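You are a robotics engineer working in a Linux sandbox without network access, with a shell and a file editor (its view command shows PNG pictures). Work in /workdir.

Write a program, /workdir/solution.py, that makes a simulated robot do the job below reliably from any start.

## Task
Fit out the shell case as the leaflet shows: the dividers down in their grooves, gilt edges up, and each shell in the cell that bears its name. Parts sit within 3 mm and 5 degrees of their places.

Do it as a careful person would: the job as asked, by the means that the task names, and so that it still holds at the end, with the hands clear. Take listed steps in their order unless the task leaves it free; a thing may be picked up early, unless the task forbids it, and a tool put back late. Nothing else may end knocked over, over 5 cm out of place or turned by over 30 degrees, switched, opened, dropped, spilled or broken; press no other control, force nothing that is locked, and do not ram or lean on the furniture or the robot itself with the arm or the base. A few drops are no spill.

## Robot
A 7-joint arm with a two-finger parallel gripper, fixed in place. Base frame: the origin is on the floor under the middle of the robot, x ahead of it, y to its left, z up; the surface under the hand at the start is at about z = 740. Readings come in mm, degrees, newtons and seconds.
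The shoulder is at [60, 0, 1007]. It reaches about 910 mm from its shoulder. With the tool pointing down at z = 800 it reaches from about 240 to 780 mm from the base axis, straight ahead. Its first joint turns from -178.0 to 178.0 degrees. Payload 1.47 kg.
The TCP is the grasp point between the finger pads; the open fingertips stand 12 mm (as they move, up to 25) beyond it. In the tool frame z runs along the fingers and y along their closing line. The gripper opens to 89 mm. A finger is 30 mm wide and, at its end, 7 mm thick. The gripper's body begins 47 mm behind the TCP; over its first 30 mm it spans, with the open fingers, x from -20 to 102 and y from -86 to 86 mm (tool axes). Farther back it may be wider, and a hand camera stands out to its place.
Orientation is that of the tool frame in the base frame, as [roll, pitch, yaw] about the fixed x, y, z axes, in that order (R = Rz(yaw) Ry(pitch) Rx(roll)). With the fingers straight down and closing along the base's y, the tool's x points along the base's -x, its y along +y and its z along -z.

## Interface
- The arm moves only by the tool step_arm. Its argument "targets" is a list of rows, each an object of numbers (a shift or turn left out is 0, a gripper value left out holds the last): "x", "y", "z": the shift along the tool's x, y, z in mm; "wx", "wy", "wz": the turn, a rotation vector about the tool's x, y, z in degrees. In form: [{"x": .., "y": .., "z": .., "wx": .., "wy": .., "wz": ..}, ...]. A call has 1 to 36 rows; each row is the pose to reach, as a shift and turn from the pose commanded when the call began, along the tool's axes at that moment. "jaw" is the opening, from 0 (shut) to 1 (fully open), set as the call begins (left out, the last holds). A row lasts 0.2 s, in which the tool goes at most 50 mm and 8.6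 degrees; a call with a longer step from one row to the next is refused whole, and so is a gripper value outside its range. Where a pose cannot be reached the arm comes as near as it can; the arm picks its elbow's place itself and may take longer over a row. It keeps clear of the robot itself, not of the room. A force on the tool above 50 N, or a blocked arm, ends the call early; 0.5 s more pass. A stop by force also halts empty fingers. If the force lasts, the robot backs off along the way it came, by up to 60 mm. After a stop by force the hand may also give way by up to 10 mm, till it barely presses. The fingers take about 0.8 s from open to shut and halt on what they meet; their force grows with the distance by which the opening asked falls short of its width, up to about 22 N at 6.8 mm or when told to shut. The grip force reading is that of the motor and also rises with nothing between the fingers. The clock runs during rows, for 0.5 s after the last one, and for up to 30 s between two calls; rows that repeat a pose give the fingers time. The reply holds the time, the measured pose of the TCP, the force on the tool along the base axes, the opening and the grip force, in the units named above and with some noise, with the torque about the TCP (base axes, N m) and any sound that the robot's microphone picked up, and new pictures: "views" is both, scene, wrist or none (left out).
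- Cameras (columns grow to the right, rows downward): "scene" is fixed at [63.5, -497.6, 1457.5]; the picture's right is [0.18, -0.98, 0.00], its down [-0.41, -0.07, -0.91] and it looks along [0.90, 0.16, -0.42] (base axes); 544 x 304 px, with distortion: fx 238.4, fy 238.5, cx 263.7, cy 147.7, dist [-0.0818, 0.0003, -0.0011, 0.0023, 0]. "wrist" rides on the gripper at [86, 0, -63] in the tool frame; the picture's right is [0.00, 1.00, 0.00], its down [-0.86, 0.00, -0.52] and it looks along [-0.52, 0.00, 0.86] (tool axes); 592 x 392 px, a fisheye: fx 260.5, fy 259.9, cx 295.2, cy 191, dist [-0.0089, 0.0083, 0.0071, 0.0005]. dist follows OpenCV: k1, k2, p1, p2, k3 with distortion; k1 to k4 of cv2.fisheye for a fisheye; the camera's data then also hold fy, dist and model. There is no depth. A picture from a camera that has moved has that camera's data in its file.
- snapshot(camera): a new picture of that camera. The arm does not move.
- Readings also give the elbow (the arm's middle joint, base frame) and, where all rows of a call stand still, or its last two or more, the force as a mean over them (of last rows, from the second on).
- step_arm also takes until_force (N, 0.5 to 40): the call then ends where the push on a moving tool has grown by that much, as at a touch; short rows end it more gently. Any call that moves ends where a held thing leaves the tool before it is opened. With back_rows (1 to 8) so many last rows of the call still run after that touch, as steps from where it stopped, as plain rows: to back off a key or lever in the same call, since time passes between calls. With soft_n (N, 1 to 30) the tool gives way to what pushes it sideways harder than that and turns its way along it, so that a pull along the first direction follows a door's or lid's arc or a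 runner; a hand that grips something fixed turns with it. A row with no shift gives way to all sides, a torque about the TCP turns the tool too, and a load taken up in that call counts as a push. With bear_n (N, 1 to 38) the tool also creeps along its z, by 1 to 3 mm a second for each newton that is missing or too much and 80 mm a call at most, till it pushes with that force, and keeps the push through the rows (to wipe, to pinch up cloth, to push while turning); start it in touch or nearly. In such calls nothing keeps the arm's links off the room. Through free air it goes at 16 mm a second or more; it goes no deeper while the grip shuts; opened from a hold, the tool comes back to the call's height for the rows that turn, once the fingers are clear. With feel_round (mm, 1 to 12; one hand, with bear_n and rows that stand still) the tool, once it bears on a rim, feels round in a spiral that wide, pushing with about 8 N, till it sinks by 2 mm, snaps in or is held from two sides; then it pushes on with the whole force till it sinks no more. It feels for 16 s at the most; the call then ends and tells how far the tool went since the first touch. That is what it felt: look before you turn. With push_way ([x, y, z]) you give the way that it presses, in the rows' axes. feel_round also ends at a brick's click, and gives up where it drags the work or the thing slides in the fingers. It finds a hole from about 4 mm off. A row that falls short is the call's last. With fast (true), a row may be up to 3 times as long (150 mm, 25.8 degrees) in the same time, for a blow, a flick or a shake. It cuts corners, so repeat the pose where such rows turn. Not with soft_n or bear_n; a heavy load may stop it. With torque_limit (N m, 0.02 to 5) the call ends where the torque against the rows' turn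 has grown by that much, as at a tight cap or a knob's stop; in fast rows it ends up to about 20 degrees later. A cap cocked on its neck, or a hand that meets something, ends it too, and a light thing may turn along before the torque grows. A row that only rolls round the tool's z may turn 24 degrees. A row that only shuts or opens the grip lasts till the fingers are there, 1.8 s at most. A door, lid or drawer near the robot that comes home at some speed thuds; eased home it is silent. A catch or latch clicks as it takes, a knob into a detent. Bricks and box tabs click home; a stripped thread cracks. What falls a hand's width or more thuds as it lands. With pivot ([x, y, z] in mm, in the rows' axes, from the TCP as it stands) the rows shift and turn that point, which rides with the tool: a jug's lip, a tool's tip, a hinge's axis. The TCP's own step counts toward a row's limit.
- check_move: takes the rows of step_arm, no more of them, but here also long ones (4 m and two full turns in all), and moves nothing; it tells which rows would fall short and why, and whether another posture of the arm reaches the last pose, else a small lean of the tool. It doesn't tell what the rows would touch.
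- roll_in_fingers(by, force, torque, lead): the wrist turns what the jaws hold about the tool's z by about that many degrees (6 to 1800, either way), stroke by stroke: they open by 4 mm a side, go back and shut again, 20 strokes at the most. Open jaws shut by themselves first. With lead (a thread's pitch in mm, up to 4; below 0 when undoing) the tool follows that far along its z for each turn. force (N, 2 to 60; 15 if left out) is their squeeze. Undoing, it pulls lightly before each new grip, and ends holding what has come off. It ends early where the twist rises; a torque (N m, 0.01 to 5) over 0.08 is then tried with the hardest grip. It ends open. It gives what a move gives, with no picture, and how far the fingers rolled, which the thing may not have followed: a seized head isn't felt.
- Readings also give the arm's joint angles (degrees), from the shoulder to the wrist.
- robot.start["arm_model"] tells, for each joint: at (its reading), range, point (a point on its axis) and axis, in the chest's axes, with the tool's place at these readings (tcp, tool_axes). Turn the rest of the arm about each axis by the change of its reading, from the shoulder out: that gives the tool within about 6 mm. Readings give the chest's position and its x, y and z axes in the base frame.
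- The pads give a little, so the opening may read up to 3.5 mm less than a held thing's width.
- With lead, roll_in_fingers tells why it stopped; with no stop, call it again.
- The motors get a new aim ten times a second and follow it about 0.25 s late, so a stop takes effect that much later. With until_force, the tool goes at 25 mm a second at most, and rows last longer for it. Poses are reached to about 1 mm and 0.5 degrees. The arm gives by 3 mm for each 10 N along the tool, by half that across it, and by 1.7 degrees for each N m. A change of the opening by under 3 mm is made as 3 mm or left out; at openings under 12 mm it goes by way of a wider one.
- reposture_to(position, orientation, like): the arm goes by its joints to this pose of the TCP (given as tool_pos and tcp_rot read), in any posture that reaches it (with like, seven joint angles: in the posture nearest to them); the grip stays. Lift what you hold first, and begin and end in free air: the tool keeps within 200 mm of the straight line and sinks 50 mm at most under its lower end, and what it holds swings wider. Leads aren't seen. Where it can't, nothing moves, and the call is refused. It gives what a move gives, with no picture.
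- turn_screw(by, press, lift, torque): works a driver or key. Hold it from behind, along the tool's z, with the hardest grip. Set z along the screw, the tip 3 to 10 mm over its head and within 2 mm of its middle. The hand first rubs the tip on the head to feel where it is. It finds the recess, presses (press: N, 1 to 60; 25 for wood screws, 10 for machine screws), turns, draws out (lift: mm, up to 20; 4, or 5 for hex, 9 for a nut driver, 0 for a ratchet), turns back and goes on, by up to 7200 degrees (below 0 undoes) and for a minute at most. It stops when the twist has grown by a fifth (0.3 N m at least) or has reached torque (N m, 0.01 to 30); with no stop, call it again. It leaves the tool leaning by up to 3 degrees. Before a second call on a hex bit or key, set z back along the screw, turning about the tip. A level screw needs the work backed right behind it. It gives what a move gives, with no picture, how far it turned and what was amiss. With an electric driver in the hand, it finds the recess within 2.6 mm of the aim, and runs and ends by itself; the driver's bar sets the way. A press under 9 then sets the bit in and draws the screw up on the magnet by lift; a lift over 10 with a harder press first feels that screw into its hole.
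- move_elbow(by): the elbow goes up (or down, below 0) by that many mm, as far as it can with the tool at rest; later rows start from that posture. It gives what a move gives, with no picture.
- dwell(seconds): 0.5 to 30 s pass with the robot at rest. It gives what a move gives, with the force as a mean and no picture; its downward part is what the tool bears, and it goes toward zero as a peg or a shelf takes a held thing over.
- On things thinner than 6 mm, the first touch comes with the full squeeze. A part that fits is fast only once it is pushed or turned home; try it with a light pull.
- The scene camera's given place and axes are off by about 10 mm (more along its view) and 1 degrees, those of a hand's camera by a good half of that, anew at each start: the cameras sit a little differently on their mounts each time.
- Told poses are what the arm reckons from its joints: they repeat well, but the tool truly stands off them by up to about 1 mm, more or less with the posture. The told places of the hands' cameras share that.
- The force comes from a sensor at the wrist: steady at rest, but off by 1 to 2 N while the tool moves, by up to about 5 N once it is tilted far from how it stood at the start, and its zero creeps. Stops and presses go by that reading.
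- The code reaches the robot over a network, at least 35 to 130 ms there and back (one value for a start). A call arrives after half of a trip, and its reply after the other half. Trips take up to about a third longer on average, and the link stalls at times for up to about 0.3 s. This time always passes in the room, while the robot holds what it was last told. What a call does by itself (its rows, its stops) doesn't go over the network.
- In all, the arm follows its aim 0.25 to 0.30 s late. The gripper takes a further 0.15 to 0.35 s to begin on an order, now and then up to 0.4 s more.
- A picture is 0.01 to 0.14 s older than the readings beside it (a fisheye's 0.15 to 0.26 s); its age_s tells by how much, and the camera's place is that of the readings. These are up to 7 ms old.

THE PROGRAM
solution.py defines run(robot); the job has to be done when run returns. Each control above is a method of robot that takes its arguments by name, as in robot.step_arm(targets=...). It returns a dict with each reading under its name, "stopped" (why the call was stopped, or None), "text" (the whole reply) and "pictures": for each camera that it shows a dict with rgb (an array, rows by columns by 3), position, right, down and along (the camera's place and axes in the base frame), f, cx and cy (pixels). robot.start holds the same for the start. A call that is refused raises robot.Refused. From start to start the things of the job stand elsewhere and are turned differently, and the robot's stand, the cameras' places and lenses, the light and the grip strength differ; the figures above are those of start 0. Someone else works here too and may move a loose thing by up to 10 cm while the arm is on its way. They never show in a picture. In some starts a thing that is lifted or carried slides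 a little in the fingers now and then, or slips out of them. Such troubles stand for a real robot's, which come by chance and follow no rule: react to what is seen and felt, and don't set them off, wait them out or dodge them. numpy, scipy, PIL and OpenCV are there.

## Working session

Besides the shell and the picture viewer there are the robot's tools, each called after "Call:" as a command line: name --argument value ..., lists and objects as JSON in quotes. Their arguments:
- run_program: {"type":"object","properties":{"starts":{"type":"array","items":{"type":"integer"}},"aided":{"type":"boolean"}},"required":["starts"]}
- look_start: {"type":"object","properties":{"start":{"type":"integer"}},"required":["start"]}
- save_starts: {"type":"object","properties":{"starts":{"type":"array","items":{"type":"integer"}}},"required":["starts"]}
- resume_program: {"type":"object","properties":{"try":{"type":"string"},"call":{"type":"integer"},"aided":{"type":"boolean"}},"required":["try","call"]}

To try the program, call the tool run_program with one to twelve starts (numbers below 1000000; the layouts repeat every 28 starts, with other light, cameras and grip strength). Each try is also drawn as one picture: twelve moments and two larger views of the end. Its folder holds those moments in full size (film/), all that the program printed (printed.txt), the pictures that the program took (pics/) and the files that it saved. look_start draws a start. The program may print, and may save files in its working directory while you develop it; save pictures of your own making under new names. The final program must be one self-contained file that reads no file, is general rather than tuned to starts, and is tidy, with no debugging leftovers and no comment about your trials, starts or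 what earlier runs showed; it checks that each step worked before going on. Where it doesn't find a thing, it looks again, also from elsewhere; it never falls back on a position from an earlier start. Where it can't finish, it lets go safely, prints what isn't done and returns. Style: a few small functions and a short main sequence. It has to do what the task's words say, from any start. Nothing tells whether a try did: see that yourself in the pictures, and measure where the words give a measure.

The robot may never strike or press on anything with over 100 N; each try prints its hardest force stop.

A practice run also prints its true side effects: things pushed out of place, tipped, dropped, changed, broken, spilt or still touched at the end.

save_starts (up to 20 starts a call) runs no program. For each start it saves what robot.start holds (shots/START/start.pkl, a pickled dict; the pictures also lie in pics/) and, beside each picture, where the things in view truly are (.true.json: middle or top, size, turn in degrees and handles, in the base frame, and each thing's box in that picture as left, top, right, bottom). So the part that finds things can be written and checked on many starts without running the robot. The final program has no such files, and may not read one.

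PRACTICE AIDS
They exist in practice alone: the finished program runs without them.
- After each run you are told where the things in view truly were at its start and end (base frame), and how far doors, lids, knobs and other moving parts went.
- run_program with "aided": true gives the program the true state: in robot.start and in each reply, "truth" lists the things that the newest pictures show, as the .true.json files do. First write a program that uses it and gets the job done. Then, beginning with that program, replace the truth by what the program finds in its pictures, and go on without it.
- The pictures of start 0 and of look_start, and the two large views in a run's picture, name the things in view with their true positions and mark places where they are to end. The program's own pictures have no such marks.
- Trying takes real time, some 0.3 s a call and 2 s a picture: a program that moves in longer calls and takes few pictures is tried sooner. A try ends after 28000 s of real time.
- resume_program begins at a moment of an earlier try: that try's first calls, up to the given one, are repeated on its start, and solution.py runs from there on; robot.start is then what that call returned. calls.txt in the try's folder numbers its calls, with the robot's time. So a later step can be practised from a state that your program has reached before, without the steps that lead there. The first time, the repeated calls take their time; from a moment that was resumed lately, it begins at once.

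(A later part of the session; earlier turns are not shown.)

```bash
cd /workdir && for s in 7 1; do echo == $s; cat runs/013_start$s/dbg.txt | cut -c1-150 | head -130; done
```

```text
== 7
59 held [-1.3  0.8 -0.   0.2  0.  -0. ] 6.1
63   lower (0, 0) 1.5 [-0.1, -0.4, 0.4] [0.12, 0.0, -0.06]
75 pressed -0.5
75 seated [-0.4 -0.3  0.   0.2 -0.   0. ]
96 TROUBLE the arm stopped on its way: stopped in row 7: the held thing left the tool; the commanded pose is now the measured one
125 TROUBLE there is no long divider in the rack
153 TROUBLE there is no long divider in the rack
== 1
57 held [ 0.6 -0.7 -0.  -0.3 -0.  -0. ] 5.9
61   lower (0, 0) -0.0 [0.3, -0.3, 0.5] [0.06, 0.0, 0.02]
73 pressed -0.2
73 seated [-0.1 -0.1  0.   0.1 -0.   0. ]
100 held [-0.2 -0.4 -0.  -0.2 -0.   0. ] 5.9
104   lower (0, 0) -0.1 [1.3, -0.1, 2.6] [0.06, -0.16, 0.04]
120 pressed -0.3
120 seated [ 0.7 -0.1  0.  -0.1 -0.   0. ]
149 held [-1.5 -0.  -0.  -0.2 -0.   0. ] 5.9
153   lower (0, 0) -0.1 [-1.2, -0.9, 3.2] [0.11, 0.02, 0.09]
165 pressed -0.1
165 seated [-0.   0.1  0.  -0.1 -0.   0. ]
192 held [-1.7  0.3  0.  -0.1 -0.   0. ] 5.9
196   lower (0, 0) -0.2 [-0.8, -0.2, 2.3] [-0.03, 0.04, 0.04]
208 pressed -0.3
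208 seated [-0.1 -0.1  0.  -0.1 -0.   0. ]
231  see scallop 0.58 0.97 [ 541.  -252.6  740.   263.7]
238   took scallop turn 90.0 pitch 0 w 54.3 open 64.3 gap 54.3 ground 0.0 [0.2, -1.5, 2.6]
254 TROUBLE the cell of the scallop is out of reach
265  see scallop 0.62 0.97 [ 541.6 -252.9  740.   264.3]
272   took scallop turn 90.0 pitch 0 w 54.3 open 64.3 gap 54.3 ground 0.2 [-0.4, -1.6, 2.1]
288 TROUBLE the cell of the scallop is out of reach
299  see whelk 0.58 1.0 [715.5 -44.3 740.  400.9]
306   took whelk turn 180.0 pitch 0 w 29.9 open 39.9 gap 27.7 ground 0.2 [0.2, 0.1, 0.1]
312   laid case [-0.1  0.3 -0.1] drop 0.0 met 1.9 [0.0, -0.2, 0.3] 27.7
320  see whelk 0.47 1.0 [560.7  90.1 746.7 171.5]
320 OFF whelk [-0.7  1.2] -0.8
327  see cockle 0.84 1.0 [ 380.3 -158.6  740.   234.4]
334   took cockle turn 90.0 pitch 0 w 43.8 open 53.8 gap 43.1 ground 0.2 [0.6, 0.3, 2.0]
340   laid case [ 0.  -0.3 -0.1] drop 0.0 met -0.4 [0.1, -0.4, -0.1] 42.8
348  see cockle 0.6 0.85 [481.  101.  746.7 542.8]
348 OFF cockle [-1.1  0.4] 10.3
354   nudge -0.7 [0.1, -0.7, 2.2] [0.5, 0.0, 0.6]
360  see cockle 0.57 0.86 [ 481.5  101.1  746.7 1250.6]
360 OFF cockle [-1.3  0.4] -1.9
365  see cowrie 0.38 1.0 [316.3 -20.3 740.   73.7]
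372   took cowrie turn 0.0 pitch 0 w 30.5 open 40.5 gap 31.6 ground 0.3 [0.1, -0.3, -0.1]
378   laid case [-0.3  0.7 -0.1] drop 0.0 met 1.8 [-0.3, -0.2, 0.1] 31.6
387  see cowrie 0.31 0.82 [649.1 146.4 746.7 531.3]
387 OFF cowrie [0.1 2.9] -1.1
391 TROUBLE the fingers came down on something by the cowrie
397  see cowrie 0.28 0.0 [649.  146.4 746.7 891.6]
419  see cowrie 0.37 0.0 [446.3  72.9 740.  341.6]
441  see cowrie 0.33 0.0 [469.3 272.7 740.  536.2]
460 TROUBLE the cowrie is not to be seen
465  see starfish 0.43 0.94 [753.5  53.4 740.  726.6]
472   took starfish turn 270.0 pitch 0 w 49.3 open 59.3 gap 47.6 ground 0.2 [-0.2, 0.6, 1.2]
479   laid case [ 0.5  1.6 -0. ] drop 19.1 met 0.4 [-0.1, -0.3, -0.5] 47.6
486  see starfish 0.34 0.9 [573.5 156.3 746.7 542.1]
486 OFF starfish [-2.  3.] 9.6
493   nudge -3.3 [-0.2, -0.3, 1.7] [0.6, -0.7, 1.8]
499  see starfish 0.31 0.88 [573.  156.4 746.7 901.9]
499 OFF starfish [-1.9  2.8] 9.4
506   nudge -3.0 [-0.4, -0.2, 1.7] [0.3, -0.4, 2.3]
512  see starfish 0.32 0.88 [ 572.8  156.8  746.7 1261.7]
512 OFF starfish [-1.4  2.7] 9.3
519   nudge -3.0 [-0.1, -0.3, 1.8] [0.1, -0.6, 2.3]
525  see starfish 0.31 0.89 [ 572.7  156.6  746.7 1621.6]
525 OFF starfish [-1.2  2.6] 9.2
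532   nudge -3.1 [-0.2, 0.0, 1.5] [0.2, -0.5, 2.0]
538  see starfish 0.35 0.89 [ 572.8  156.9  746.7 1981.5]
538 OFF starfish [-1.2  2.5] 9.1
545   nudge -3.0 [0.0, -0.1, 1.4] [0.3, -0.8, 1.3]
551  see starfish 0.29 0.88 [ 572.4  157.   746.7 2341.4]
551 OFF starfish [-1.1  2.4] 8.9
558   nudge -3.1 [-0.5, -0.1, 1.2] [0.1, -0.9, 1.5]
559 TROUBLE the starfish does not stay in its place
565  see starfish 0.35 0.88 [ 572.4  157.   746.7 3061.5]
565 OFF starfish [-1.   2.3] 9.0
572   nudge -3.1 [-0.3, -0.4, 1.3] [-1.2, -1.1, 2.0]
578  see starfish 0.34 0.89 [ 572.4  157.   746.7 3421.3]
578 OFF starfish [-1.   2.3] 8.8
585   nudge -3.2 [0.0, 0.1, 1.1] [0.6, -0.8, 1.6]
591  see starfish 0.3 0.86 [ 572.8  157.2  746.7 3781.1]
591 OFF starfish [-1.2  2. ] 8.6
598   nudge -2.8 [0.1, -0.2, 1.4] [1.2, -0.9, 1.6]
604  see starfish 0.34 0.88 [ 572.5  157.8  746.7 4141. ]
604 OFF starfish [-1.1  1.9] 8.5
611   nudge -3.2 [0.0, -0.9, 1.2] [0.7, -1.0, 1.5]
617  see starfish 0.35 0.9 [ 572.4  157.7  746.7 4141. ]
617 OFF starfish [-0.9  1.8] 8.5
624   nudge -3.0 [-0.1, -0.5, 1.4] [0.0, -0.6, 2.0]
630  see starfish 0.31 0.89 [ 572.5  157.7  746.7 4500.9]
630 OFF starfish [-0.9  1.7] 8.4
637   nudge -3.1 [-0.2, -0.3, 1.0] [-0.6, -0.6, 1.2]
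643  see starfish 0.31 0.89 [ 572.5  158.   746.7 4860.6]
643 OFF starfish [-1.   1.5] 8.2
650   nudge -2.9 [0.0, 0.1, 1.0] [0.1, -0.6, 1.3]
651 TROUBLE the starfish does not stay in its place
657   case unseen
663  see moon snail 0.62 0.99 [637.7 -20.5 740.  514.3]
670   took moon snail turn 270.0 pitch 0 w 39.8 open 49.8 gap 38.9 ground 0.2 [0.4, -0.1, -0.7]
676   laid case [0.7 2.5 0.1] drop 0.0 met 2.2 [0.7, -0.2, -1.1] 38.9
684  see moon snail 0.5 0.0 [489.  173.7 746.7 531.9]
706  see moon snail 0.14 0.0 [ 576.8 -523.   740.   598. ]
728  see moon snail 0.08 0.0 [436.8 -83.7 740.  574.4]
747 TROUBLE the moon snail is not to be seen
752  see moon snail 0.1 0.0 [436.3 -83.6 740.  663. ]
775  see moon snail 0.22 0.0 [ 801.7 -524.6  740.   339. ]
797  see moon snail 0.16 0.0 [ 542.6 -523.2  740.   767. ]
816 TROUBLE the moon snail is not to be seen
821  see turret 0.56 0.99 [ 642.6 -120.8  740.    61. ]
828   took turret turn 0.0 pitch 0 w 20.5 open 30.5 gap 18.8 ground 0.3 [0.7, 0.3, -0.8]
833   laid case [-0.9  0.1  0. ] drop 0.0 met 14.5 [0.6, 0.4, -0.9] 18.8
833 TROUBLE the turret does not go into its cell
845  see turret 0.01 0.0 [653.1 194.5 746.7 541. ]
867  see turret 0.52 0.99 [ 643.4 -121.3  740.    61.1]
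874   took turret turn 0.0 pitch 0 w 20.5 open 30.5 gap 18.8 ground 0.3 [1.3, 0.0, -0.7]
879   laid case [-0.3 -0.1 -0. ] drop 0.0 met 14.1 [0.6, 0.8, -0.8] 18.8
879 TROUBLE the turret does not go into its cell
891  see urchin 0.62 1.0 [320.   70.9 740.  506.8]
895 TROUBLE the fingers came down on something by the urchin
901 TROUBLE the arm stopped on its way: None
909  see olive 0.57 0.99 [444.9 -80.5 740.  211.8]
909  restage olive
921   took olive turn 54.0 pitch 20 w 22.0 open 59.6 gap 21.3 ground 0.1 [1.1, 0.7, -0.5]
934  see olive 0.55 0.96 [532.2 -76.3 740.  257.2]
941   took olive turn 180.0 pitch 0 w 22.0 open 32.0 gap 20.4 ground 0.3 [1.1, 0.8, -0.9]
952   laid case [-0.1 -0.4 -0. ] drop 0.0 met 2.1 [1.6, 0.6, -0.5] 20.4
960   case unseen
966  see olive 0.43 0.99 [499.3 238.8 746.7 532.6]
966 OFF olive [-1.1  0.3] 0.4
```

View /workdir/runs/013_start7/film.png

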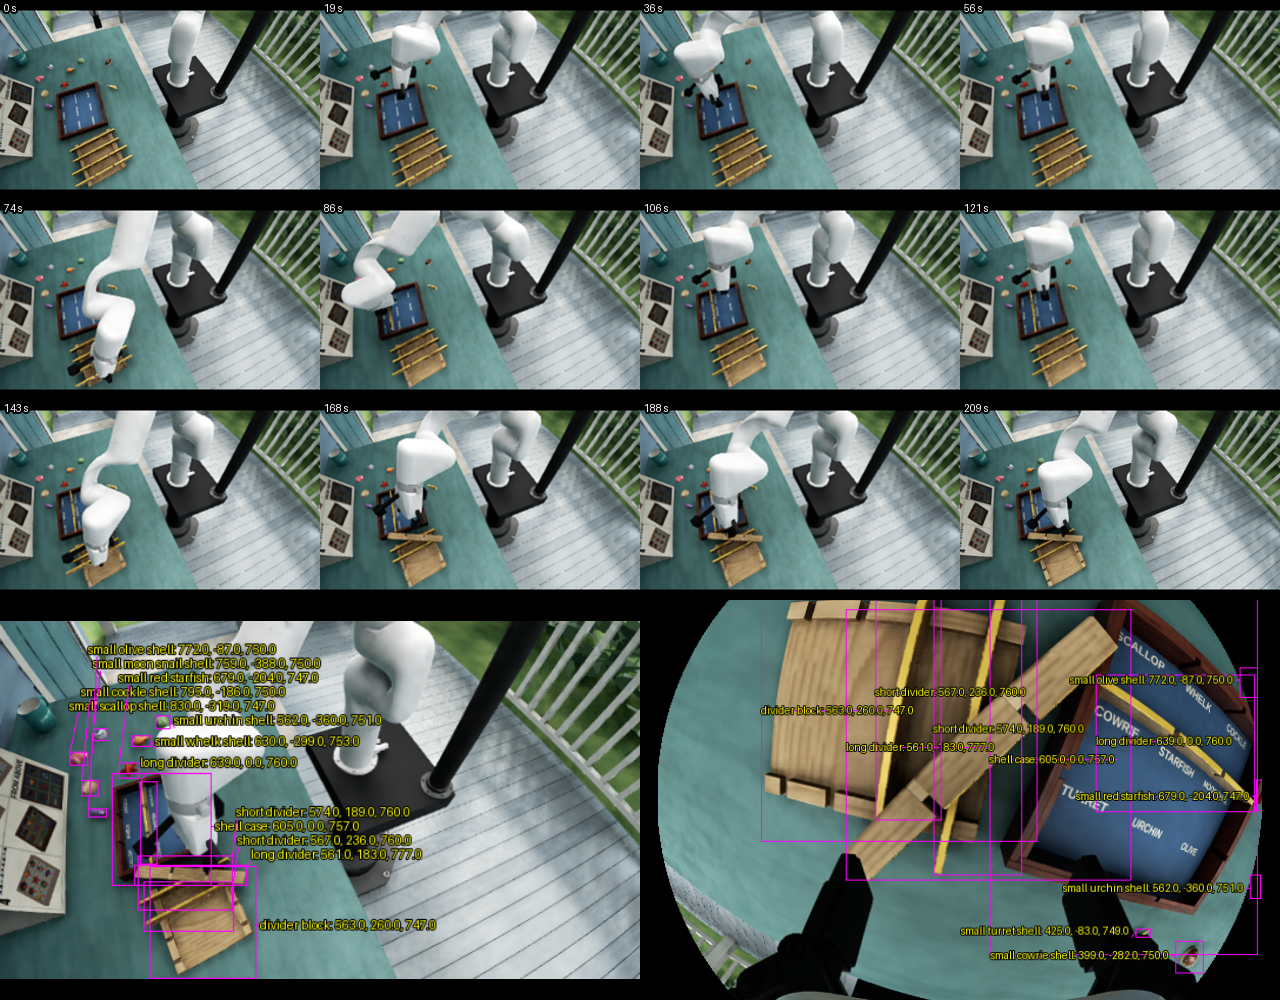

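```bash
cd /workdir && for s in 5 4; do echo == $s; cat runs/013_start$s/dbg.txt | grep -v "see starfish\|nudge\|OFF starfish" | cut -c1-130 | head -120; done
```

```text
== 5
59 held [-3.   0.9 -0.   0.1 -0.   0. ] 5.9
63   lower (0, 0) 0.2 [1.1, -1.0, -0.3] [0.13, 0.25, -0.05]
75 pressed -0.5
75 seated [ 0.3 -0.5  0.   0.  -0.   0. ]
102 held [ 1.1 -1.7 -0.   0.3 -0.  -0. ] 5.9
106   lower (0, 0) -0.8 [-0.5, 0.8, 2.0] [-0.08, 0.03, -0.07]
122 pressed -0.5
122 seated [ 0.3  0.1  0.   0.1 -0.   0. ]
153 held [-1.8 -0.1  0.  -0.1 -0.  -0. ] 5.9
157   lower (0, 0) 0.0 [-0.4, -0.3, 0.1] [0.06, 0.04, -0.06]
169 pressed -0.5
169 seated [-0.6  0.5  0.  -0.  -0.   0. ]
198 held [-1.6 -0.3  0.   0.1 -0.   0. ] 5.9
202   lower (0, 0) -0.1 [0.8, 1.0, 0.9] [0.08, 0.01, -0.01]
214 pressed -0.4
214 seated [-0.5  0.1  0.  -0.  -0.   0. ]
237  see scallop 0.63 0.96 [471.6 -87.5 740.  307.4]
244   took scallop turn 90.0 pitch 0 w 54.3 open 64.3 gap 54.5 ground 0.0 [-0.5, -0.1, 2.6]
250   laid case [-0.4  0.5  0.1] drop 19.1 met 0.6 [-1.5, -0.7, 2.2] 54.5
257  see scallop 0.38 0.9 [577.5 206.4 746.7 542.8]
257 OFF scallop [-0.6  0. ] 2.4
262   case unseen
268  see whelk 0.6 1.0 [679.3 196.2 740.  242.5]
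275   took whelk turn 180.0 pitch 0 w 29.9 open 39.9 gap 27.7 ground -0.1 [-0.4, -0.1, -0.1]
291 TROUBLE the cell of the whelk is out of reach
302   case unseen
308  see whelk 0.67 1.0 [679.2 195.5 740.  242.2]
315   took whelk turn 180.0 pitch 0 w 29.9 open 39.9 gap 27.7 ground -0.0 [-0.4, -0.1, 0.2]
331 TROUBLE the cell of the whelk is out of reach
342  see cockle 0.79 1.0 [643.9  46.8 740.  444.2]
349   took cockle turn 270.0 pitch 0 w 43.8 open 53.8 gap 43.2 ground -0.1 [-0.7, -0.4, 2.6]
365 TROUBLE the cell of the cockle is out of reach
376  see cockle 0.8 1.0 [643.5  47.8 740.  804.6]
383   took cockle turn 270.0 pitch 0 w 43.8 open 53.8 gap 42.9 ground -0.1 [-1.1, -0.1, 2.8]
399   laid case [ 0.3  0.6 -0. ] drop 0.0 met -0.6 [-1.0, -0.3, 0.5] 42.9
407  see cockle 0.68 0.88 [415.6 203.8 746.7 538.7]
407 OFF cockle [-0.4  1.9] -1.6
411 TROUBLE the arm stopped on its way: None
418 TROUBLE the arm stopped on its way: None
433   took starfish turn 270.0 pitch 0 w 49.3 open 59.3 gap 51.5 ground 0.2 [-1.3, 0.0, 3.4]
439   laid case [ 0.1 -0.1  0.1] drop 19.1 met 0.3 [-0.4, 0.2, 0.4] 51.5
519 TROUBLE the starfish does not stay in its place
611 TROUBLE the starfish does not stay in its place
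617  see moon snail 0.64 0.9 [555.5  22.4 740.  800.8]
624   took moon snail turn 270.0 pitch 0 w 39.8 open 49.8 gap 39.3 ground -0.0 [-0.5, 0.4, 0.3]
630   laid case [0.1 0.5 0.1] drop 0.0 met 1.3 [-0.5, 0.0, 0.7] 39.3
638  see moon snail 0.58 0.82 [414.2 274.  746.7 899.5]
638 OFF moon snail [0.7 0.8] -0.9
645  see turret 0.59 0.99 [704.5  98.4 740.  446.6]
652   took turret turn 0.0 pitch 0 w 20.5 open 30.5 gap 18.8 ground -0.1 [-0.5, 0.0, 0.2]
658   laid case [ 0.2 -0.6 -0.1] drop 0.0 met 1.1 [-0.5, 0.1, 0.7] 18.5
667  see turret 0.47 0.96 [577.8 346.  746.7 531.1]
667 OFF turret [-1.3 -1.5] -9.3
671 TROUBLE the fingers came down on something by the turret
677  see turret 0.45 1.0 [577.9 346.  746.7 531.4]
677 OFF turret [-1.4 -1.5] -8.9
681 TROUBLE the fingers came down on something by the turret
687  see urchin 0.63 1.0 [ 566.6 -166.5  740.   400.5]
694   took urchin turn 270.0 pitch 0 w 41.8 open 51.8 gap 40.9 ground -0.0 [-0.5, -0.1, 0.2]
700   laid case [0.  0.1 0.1] drop 0.0 met 2.1 [-0.5, -0.1, 0.9] 40.9
708  see urchin 0.54 0.86 [494.9 342.6 746.7 540.8]
708 OFF urchin [0.9 1.4] 0.5
715  see olive 0.54 0.99 [441.8  86.6 740.  609.2]
722   took olive turn 180.0 pitch 0 w 22.0 open 32.0 gap 20.5 ground -0.1 [-0.4, 0.0, 0.4]
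728   laid case [-0.4  0.2 -0. ] drop 0.0 met 1.4 [-0.6, -0.1, 0.7] 20.5
736  see olive 0.46 0.97 [415.5 344.5 746.7 180.1]
736 OFF olive [-0.6 -0.6] -0.1
== 4
75 held [ 0.9  1.   0.   0.3 -0.   0. ] 6.1
78   lower (0, 0) 28.1 [-0.5, 0.6, 0.0] [-0.1, -0.07, -0.03]
82   lower (0, 0) 4.0 [-1.1, 0.1, 1.0] [0.09, -0.04, -0.1]
98 pressed -0.3
98 seated [-0.3 -0.   0.   0.  -0.   0. ]
125 held [ 0.7  0.1  0.   0.2 -0.   0. ] 6.1
128   lower (0, 0) 15.9 [-0.6, 2.5, 1.2] [0.01, -0.03, -0.12]
131   lower (0, 0) 16.3 [-0.6, 0.0, 0.3] [-0.02, -0.05, -0.01]
134   lower (0, 0.8) 16.4 [-0.7, 0.3, 0.2] [-0.04, -0.08, -0.02]
137   lower (0, -0.8) 16.4 [-0.7, -0.2, 0.4] [0.02, -0.04, 0.03]
140   lower (1.2, 0) 16.3 [-0.6, 0.2, 0.4] [-0.02, -0.04, 0.0]
143   lower (-1.2, 0) 16.2 [-0.2, 0.1, 0.3] [-0.05, 0.0, 0.0]
146   lower (1.2, 0.8) 16.2 [0.0, 0.4, 0.5] [-0.08, -0.05, -0.1]
149   lower (-1.2, -0.8) 16.3 [-0.7, -0.2, 0.5] [-0.01, -0.03, 0.03]
152   lower (1.2, -0.8) 16.4 [-0.9, 0.0, 0.5] [0.0, -0.02, 0.06]
155   lower (-1.2, 0.8) 16.3 [-0.4, 0.0, 0.5] [-0.04, -0.03, -0.01]
158   lower (0, 1.6) 16.4 [-0.1, 0.0, 0.4] [0.02, -0.08, -0.1]
161   lower (0, -1.6) 16.3 [-0.9, -0.4, 0.8] [-0.03, -0.01, 0.09]
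164   lower (2.5, 0) 16.1 [-0.7, -0.1, 0.7] [0.01, -0.08, 0.0]
167   lower (-2.5, 0) 16.4 [-0.2, 0.4, 0.2] [-0.09, -0.06, 0.0]
168 TROUBLE the divider does not go into its groove
201 held [ 0.9 -0.  -0.   0.3 -0.   0. ] 6.1
205   lower (0, 0) -0.5 [-1.7, 0.3, 2.9] [0.1, -0.01, 0.04]
221 pressed -0.6
221 seated [ 0.3  0.4  0.  -0.1 -0.   0. ]
246 held [ 0.1 -1.5 -0.   0.2 -0.   0. ] 6.1
250   lower (0, 0) -0.2 [-0.7, -1.4, 1.4] [0.09, -0.08, 0.11]
266 pressed -0.4
266 seated [ 0.2  0.2  0.  -0.1 -0.   0. ]
307 held [-2.6  0.2 -0.   0.2 -0.   0. ] 6.1
310   lower (0, 0) 26.5 [-0.3, -0.5, -1.0] [0.07, -0.12, 0.02]
313   lower (0, 0) 24.7 [-0.4, -0.3, -1.4] [0.05, -0.13, 0.03]
316   lower (0, 0.8) 19.3 [-1.1, -1.2, 0.7] [0.08, -0.19, 0.09]
319   lower (0, -0.8) 18.7 [-0.8, -0.3, -0.4] [0.14, -0.11, -0.01]
322   lower (1.2, 0) 19.0 [-0.9, 0.2, -0.3] [0.13, -0.24, -0.13]
325   lower (-1.2, 0) 17.0 [-0.4, 0.3, -0.7] [0.11, -0.05, -0.06]
328   lower (1.2, 0.8) 19.1 [-1.2, -0.4, -0.2] [0.12, -0.23, -0.02]
331   lower (-1.2, -0.8) 17.8 [-0.9, 0.6, -0.7] [0.14, -0.26, -0.02]
334   lower (1.2, -0.8) 18.9 [-0.9, 0.4, -0.2] [0.13, -0.11, 0.01]
337   lower (-1.2, 0.8) 17.1 [-1.1, -0.7, -0.3] [0.08, -0.1, 0.02]
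340   lower (0, 1.6) 19.0 [-1.0, -1.0, -0.1] [0.1, -0.11, 0.05]
343   lower (0, -1.6) 18.6 [-0.3, 1.9, -0.6] [0.15, -0.06, -0.07]
346   lower (2.5, 0) 19.2 [-0.6, -0.7, -0.4] [0.13, -0.12, 0.04]
349   lower (-2.5, 0) 10.2 [1.0, 0.0, -1.6] [0.08, -0.22, 0.05]
350 TROUBLE the divider does not go into its groove
382 held [-0.  -0.3  0.   0.1 -0.  -0. ] 6.1
386   lower (0, 0) 0.0 [-2.0, -1.5, 2.5] [0.04, 0.0, 0.07]
402 pressed -0.8
402 seated [-1.   0.   0.   0.1 -0.   0. ]
425  see scallop 0.62 0.93 [346.8 -36.6 740.  134. ]
432   took scallop turn 270.0 pitch 0 w 54.3 open 64.3 gap 54.3 ground -0.2 [1.4, -1.4, 2.5]
435 TROUBLE the cell of the scallop is out of reach
447  see scallop 0.62 0.93 [346.4 -36.3 740.  494.3]
456   took scallop turn 90.0 pitch 10 w 54.3 open 64.3 gap 54.3 ground 0.1 [0.0, 0.7, 3.2]
472 TROUBLE the cell of the scallop is out of reach
479   case unseen
489  see whelk 0.73 0.99 [538.9 135.4 740.  531.7]
496   took whelk turn 180.0 pitch 0 w 29.9 open 39.9 gap 27.7 ground -0.1 [-0.1, -0.1, -0.6]
512 TROUBLE the cell of the whelk is out of reach
523  see whelk 0.74 0.97 [538.4 134.4 740.  886. ]
530   took whelk turn 180.0 pitch 0 w 29.9 open 39.9 gap 27.7 ground 0.1 [0.1, -0.6, -0.5]
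536   laid case [ 0.7 -1.4  0.2] drop 0.0 met 1.5 [-0.1, -0.7, 0.1] 27.7
544  see whelk 0.57 0.94 [656.6 300.1 746.7 271.3]
544 OFF whelk [ 0.3 -0.8] 2.6
549  see cockle 0.86 1.0 [759.6  15.1 740.  221.9]
556   took cockle turn 90.0 pitch 0 w 43.8 open 53.8 gap 42.9 ground -0.2 [-0.2, -0.4, 2.1]
562   laid case [-0.   0.3  0. ] drop 0.0 met -0.5 [0.4, -0.1, -0.7] 42.9
570  see cockle 0.62 0.85 [655.2 221.  746.7 638.8]
570 OFF cockle [-1.2 -0.1] 10.3
582  see cockle 0.6 0.86 [ 656.6  220.3  746.7 1513.1]
582 OFF cockle [-0.2  0.2] 164.5
594  see cockle 0.55 0.83 [ 654.6  214.7  746.7 2063.5]
594 OFF cockle [ 5.1 -0.4] -5.1
606  see cockle 0.58 0.85 [ 656.2  219.6  746.7 2797.1]
606 OFF cockle [0.3 1.1] 8.5
618  see cockle 0.59 0.85 [ 656.2  219.8  746.7 3157. ]
618 OFF cockle [-0.1  1. ] 8.5
630  see cockle 0.61 0.85 [ 656.2  220.1  746.7 3671.6]
630 OFF cockle [-0.2  0.8] 163.0
637 TROUBLE the cockle does not stay in its place
643  see cockle 0.55 0.85 [ 654.7  214.3  746.7 4582.3]
643 OFF cockle [ 5.4 -0.8] -6.4
655  see cockle 0.63 0.83 [ 656.2  219.1  746.7 5159.1]
655 OFF cockle [0.7 1.1] -149.4
667  see cockle 0.63 0.85 [ 656.2  219.4  746.7 5315.3]
667 OFF cockle [0.6 1.1] 6.7
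679  see cockle 0.63 0.83 [ 655.9  219.4  746.7 6035.8]
679 OFF cockle [0.1 0.8] 7.2
691  see cockle 0.57 0.85 [ 655.7  220.1  746.7 6395.5]
691 OFF cockle [-0.3  0.7] 6.9
703  see cockle 0.63 0.85 [ 655.6  220.1  746.7 6744. ]
703 OFF cockle [-0.5  0.4] -4.6
715  see cockle 0.62 0.85 [ 656.   220.3  746.7 7115.9]
715 OFF cockle [-0.6  0.9] 7.3
722 TROUBLE the cockle does not stay in its place
728  see cowrie 0.49 1.0 [362.7  78.9 740.  225.7]
735   took cowrie turn 180.0 pitch 0 w 30.5 open 40.5 gap 31.5 ground -0.0 [-0.2, -0.4, -0.7]
741   laid case [ 1.4 -0.1  0.1] drop 0.0 met 1.7 [-0.3, -0.7, 0.0] 31.5
749  see cowrie 0.27 0.89 [591.9 383.4 746.7 628.4]
749 OFF cowrie [-0.1  1.9] -0.5
761 TROUBLE the fingers did not get the starfish
796 TROUBLE the fingers did not get the starfish
802  see moon snail 0.73 0.94 [493.9  71.4 740.  614.3]
809   took moon snail turn 90.0 pitch 0 w 39.8 open 49.8 gap 38.8 ground 0.0 [0.2, -0.6, -0.9]
825 TROUBLE the cell of the moon snail is out of reach
836  see moon snail 0.74 0.89 [493.6  71.6 740.  974.8]
843   took moon snail turn 90.0 pitch 0 w 39.8 open 49.8 gap 38.8 ground 0.1 [-0.1, -0.7, -0.7]
859 TROUBLE the cell of the moon snail is out of reach
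870  see turret 0.74 0.97 [677.  -57.9 740.  533.2]
877   took turret turn 180.0 pitch 0 w 20.5 open 30.5 gap 18.6 ground -0.1 [0.3, -0.3, -1.3]
883   laid case [1.2 0.2 0.2] drop 0.0 met 1.7 [0.1, -0.5, -0.7] 18.6
891   case unseen
901  see turret 0.54 0.97 [517.  384.4 746.7 268. ]
901 OFF turret [-0.3 -2.3] -1.1
914   case unseen
924  see turret 0.56 0.0 [517.6 392.5 746.7 268.2]
946   case unseen
956  see turret 0.1 0.0 [521.  427.1 740.  189.5]
978   case unseen
988  see turret 0.08 0.0 [528.6 427.  740.  189.3]
```

```bash
cd /workdir && sed -n '92,97p' runs/013_start7/calls_log.txt | cut -c1-330; sed -n '238,253p;891,901p' runs/013_start1/calls_log.txt | cut -c1-230
```

```text
92 138.8 fit_divider>fetch_divider>grip_divider [557.8, 283.3, 779.8, 8.8, 19.9, -0.1] e [0.0, -0.1, 0.2, 0.1] F [0.1, -0.2, 0.0] [0.02, 0.0, 0.0] g 28.1 0.2 j [26, 27, 3, 120, -31, 16, 48] {'until_force': 5}  
93 140.4 grip_divider>close_on>open_to [557.8, 283.3, 779.8, 8.8, 19.9, -0.1] e [0.0, -0.1, 0.2, 0.1] F [0.1, -0.1, 0.1] [-0.01, 0.0, -0.02] g 6.1 27.0 j [26, 27, 3, 120, -31, 16, 48] {'jaw': 0.0}  
94 141.6 run>attempt>fit_divider [557.1, 283.6, 794.6, 8.8, 19.9, -0.1] e [-0.7, 0.2, 0.0, 0.1] F [0.0, 0.1, -0.4] [-0.02, -0.02, -0.03] g 6.1 27.0 j [26, 25, 4, 121, -30, 18, 47] {}  
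95 142.8 run>attempt>fit_divider [557.7, 282.8, 830.1, 8.8, 19.8, -0.1] e [-0.1, -0.6, 0.5, 0.1] F [-0.1, -0.2, -0.4] [0.02, -0.02, -0.01] g 6.1 27.7 j [23, 21, 7, 121, -26, 22, 43] {}  
96 144.7 fit_divider>aim_divider>travel [564.6, 138.9, 829.6, -42.1, 19.8, 0.1] e [-6.3, 136.0, 0.6, 47.7] F [0.0, -0.1, -0.1] [-0.01, 0.0, -0.01] g 0.0 23.1 j [28, 17, -9, 124, -28, 33, 85] {} stopped in row 7: the held thing left the tool; the commande 
97 145.5 attempt>let_go>withdraw [564.4, 139.3, 829.5, -42.1, 19.8, 0.2] e [0.2, 0.3, 0.2, -0.1] F [-0.2, -0.3, 0.1] [0.04, -0.01, 0.0] g 0.0 22.5 j [28, 17, -9, 124, -28, 33, 85] {}  
238 361.2 take_shell>close_on>open_to [540.9, -252.7, 762.5, -6.3, 0.1, 0.1] e [-0.2, -0.9, 1.1, 0.0] F [0.2, -1.5, 2.6] [-0.08, 0.05, 0.01] g 54.3 23.1 j [-44, 32, 17, 111, -14, 39, -12] {'jaw': 0.5095452369998784}  
239 363.2 attempt>place_shell>take_shell [541.4, -251.7, 810.2, -6.3, 0.2, 0.3] e [0.3, 0.1, -0.0, 0.0] F [0.1, -0.2, -0.3] [0.03, -0.01, -0.01] g 54.3 22.8 j [-45, 27, 19, 110, -11, 45, -14] {}  
240 366.4 place_shell>lay_in_cell>travel [641.1, 80.3, 811.8, -97.4, -0.0, -0.1] e [0.2, -0.1, 0.9, 0.2] F [0.3, 0.2, -0.4] [-0.02, 0.03, 0.0] g 54.3 22.8 j [1, 33, 8, 98, -6, 49, 109] {}  
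241 367.4 place_shell>lay_in_cell>look [641.1, 80.2, 811.7, -97.4, -0.0, -0.1] e [0.1, -0.2, 0.5, 0.1] F [0.3, -0.1, -0.3] [0.01, 0.04, 0.0] g 54.3 22.9 j [1, 33, 8, 98, -6, 49, 109] {}  
242 368.4 look_down>look_from>travel [640.8, 80.6, 850.6, -97.4, -0.0, -0.1] e [-0.2, 0.2, 0.6, 0.1] F [-0.1, 0.3, -0.1] [-0.05, -0.02, 0.0] g 54.3 23.3 j [1, 29, 8, 97, -5, 54, 108] {}  
243 372.5 look_down>look_from>travel [504.3, 136.1, 886.6, 16.8, 15.2, -0.1] e [-0.1, -0.7, -0.3, -0.2] F [0.3, -0.6, -0.3] [0.09, 0.03, 0.02] g 54.3 23.2 j [-4, -3, 21, 140, 2, 28, -1] {}  
244 373.6 look_down>look_from>look [504.5, 136.1, 886.6, 16.8, 15.2, -0.1] e [0.1, -0.5, -0.2, -0.2] F [0.3, -0.5, -0.3] [0.07, 0.03, 0.01] g 54.3 23.2 j [-4, -3, 21, 140, 2, 28, -1] {}  
245 377.9 place_shell>lay_in_cell>travel [641.4, 80.4, 810.5, -97.4, -0.0, 0.0] e [0.3, 0.0, -0.4, 0.2] F [0.1, 0.0, -0.3] [0.0, 0.0, 0.0] g 54.3 23.1 j [1, 33, 8, 99, -6, 49, 109] {}  
246 378.9 place_shell>lay_in_cell>look [641.3, 80.5, 810.7, -97.3, -0.0, 0.0] e [0.1, 0.1, -0.1, 0.2] F [0.0, -0.2, -0.3] [0.02, -0.01, -0.01] g 54.3 23.1 j [1, 33, 8, 99, -6, 49, 109] {}  
247 379.8 look_down>look_from>travel [641.1, 80.6, 850.1, -97.3, -0.0, 0.0] e [-0.1, 0.2, 0.1, 0.2] F [-0.3, -0.2, -0.4] [0.01, -0.03, -0.01] g 54.3 23.3 j [1, 29, 8, 97, -5, 54, 108] {}  
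248 383.9 look_down>look_from>travel [504.3, 137.2, 887.1, 16.8, 15.1, 0.0] e [-0.3, 0.4, 0.2, -0.2] F [0.1, 0.1, -0.8] [0.0, -0.02, 0.0] g 54.3 22.6 j [-4, -3, 21, 140, 2, 28, -1] {}  
249 384.9 look_down>look_from>look [504.8, 137.2, 887.3, 16.7, 15.1, -0.0] e [0.3, 0.3, 0.3, -0.2] F [0.0, 0.0, -0.5] [0.02, -0.02, 0.0] g 54.3 22.6 j [-4, -3, 21, 140, 2, 28, -1] {}  
250 389.1 place_shell>lay_in_cell>travel [641.4, 80.8, 811.8, -97.5, -0.2, 0.2] e [0.2, 0.1, 0.9, 0.1] F [0.0, 0.2, 0.0] [-0.03, -0.03, -0.01] g 54.3 23.1 j [1, 33, 8, 99, -6, 49, 109] {}  
251 390.1 place_shell>lay_in_cell>look [641.1, 80.5, 811.4, -97.4, -0.2, 0.1] e [-0.1, -0.2, 0.2, 0.2] F [0.3, 0.0, -0.3] [0.0, 0.03, 0.0] g 54.3 22.9 j [1, 33, 8, 99, -6, 49, 109] {}  
252 391.1 look_down>look_from>travel [640.9, 81.1, 849.3, -97.4, -0.2, 0.1] e [-0.3, 0.4, -0.7, 0.2] F [-0.3, 0.5, -0.6] [-0.09, -0.04, -0.02] g 54.3 23.1 j [1, 29, 8, 97, -5, 54, 108] {}  
253 395.1 look_down>look_from>travel [504.6, 137.0, 887.3, 16.7, 15.0, 0.2] e [-0.1, -0.1, 0.4, -0.3] F [-0.1, 0.2, -0.6] [-0.02, -0.05, -0.01] g 54.3 22.9 j [-4, -3, 21, 140, 3, 28, -2] {}  
891 1484.5 look_down>look_from>look [268.0, 3.5, 839.7, 54.9, 4.9, 0.0] e [-0.9, 0.5, 0.1, 0.0] F [1.0, 0.7, -0.6] [-0.12, 0.15, 0.04] g 88.8 0.1 j [115, 101, -115, 172, 71, 106, -111] {}  
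892 1486.5 place_shell>take_shell>open_to [268.0, 3.5, 839.7, 54.9, 4.9, 0.0] e [-0.9, 0.5, 0.1, 0.0] F [1.1, 0.7, -0.5] [-0.12, 0.16, 0.03] g 51.5 0.0 j [115, 101, -115, 172, 71, 106, -111] {'jaw': 0.5820224719101124}  
893 1488.0 place_shell>take_shell>travel [318.2, 72.0, 813.4, 56.6, -0.0, -0.1] e [-1.2, 0.7, -0.6, -0.2] F [1.0, 0.5, -0.9] [-0.08, 0.15, 0.02] g 51.5 0.1 j [120, 101, -103, 160, 82, 105, -97] {}  
894 1489.2 place_shell>take_shell>travel [319.1, 71.5, 799.0, 56.6, -0.0, -0.1] e [-0.3, 0.2, 0.0, -0.2] F [1.1, 0.8, -0.8] [-0.13, 0.17, 0.03] g 51.5 0.1 j [120, 107, -99, 161, 87, 109, -97] {}  
895 1491.4 place_shell>take_shell>feel_down [318.5, 72.0, 782.3, 56.6, 0.1, -0.1] e [-0.9, 0.7, 14.7, -0.2] F [1.0, 0.9, -0.6] [-0.14, 0.16, 0.02] g 51.5 0.1 j [121, 117, -95, 162, 94, 117, -96] {'until_force': 3.0}  [('out of rea
896 1492.7 attempt>let_go>withdraw [319.0, 70.9, 814.1, 56.6, 0.1, -0.1] e [0.5, -1.1, 0.1, 0.0] F [1.1, 0.8, -0.6] [-0.13, 0.18, 0.03] g 51.5 0.1 j [117, 110, -103, 160, 85, 114, -98] {}  
897 1494.3 place_shell>locate_shell>open_to [319.0, 71.0, 814.1, 56.6, 0.1, -0.1] e [0.5, -1.0, 0.1, 0.0] F [1.1, 0.9, -0.7] [-0.15, 0.17, 0.03] g 88.8 0.1 j [117, 110, -103, 160, 85, 114, -98] {'jaw': 1.0}  
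898 1495.2 look_down>look_from>travel [319.1, 71.2, 849.8, 56.6, 0.3, -0.1] e [0.6, -0.8, -0.2, -0.0] F [1.3, 1.0, -0.7] [-0.15, 0.19, 0.02] g 88.8 0.0 j [115, 103, -112, 158, 75, 110, -100] {}  
899 1496.2 look_down>look_from>travel [343.1, 70.8, 849.6, 56.2, 8.2, -0.1] e [0.7, -0.5, -0.4, -0.1] F [1.1, 0.6, -1.1] [-0.09, 0.15, 0.03] g 88.8 0.0 j [112, 96, -111, 159, 80, 105, -102] {}  
900 1497.5 look_down>look_from>travel [332.9, 54.0, 849.7, 55.7, 24.8, 0.1] e [0.5, 0.1, -0.3, 0.1] F [1.5, 0.8, -1.0] [-0.06, 0.17, 0.08] g 88.8 0.0 j [110, 90, -115, 170, 88, 105, -113] {}  
901 1498.5 look_down>look_from>travel [315.2, 47.4, 849.1, 55.4, 28.9, -0.1] e [17.4, 7.2, -0.9, 0.2] F [0.9, 0.7, -1.2] [-0.03, 0.06, 0.06] g 88.8 0.0 j [111, 90, -118, 175, 88, 106, -116] {}  [('out of reach, approached as far a
```

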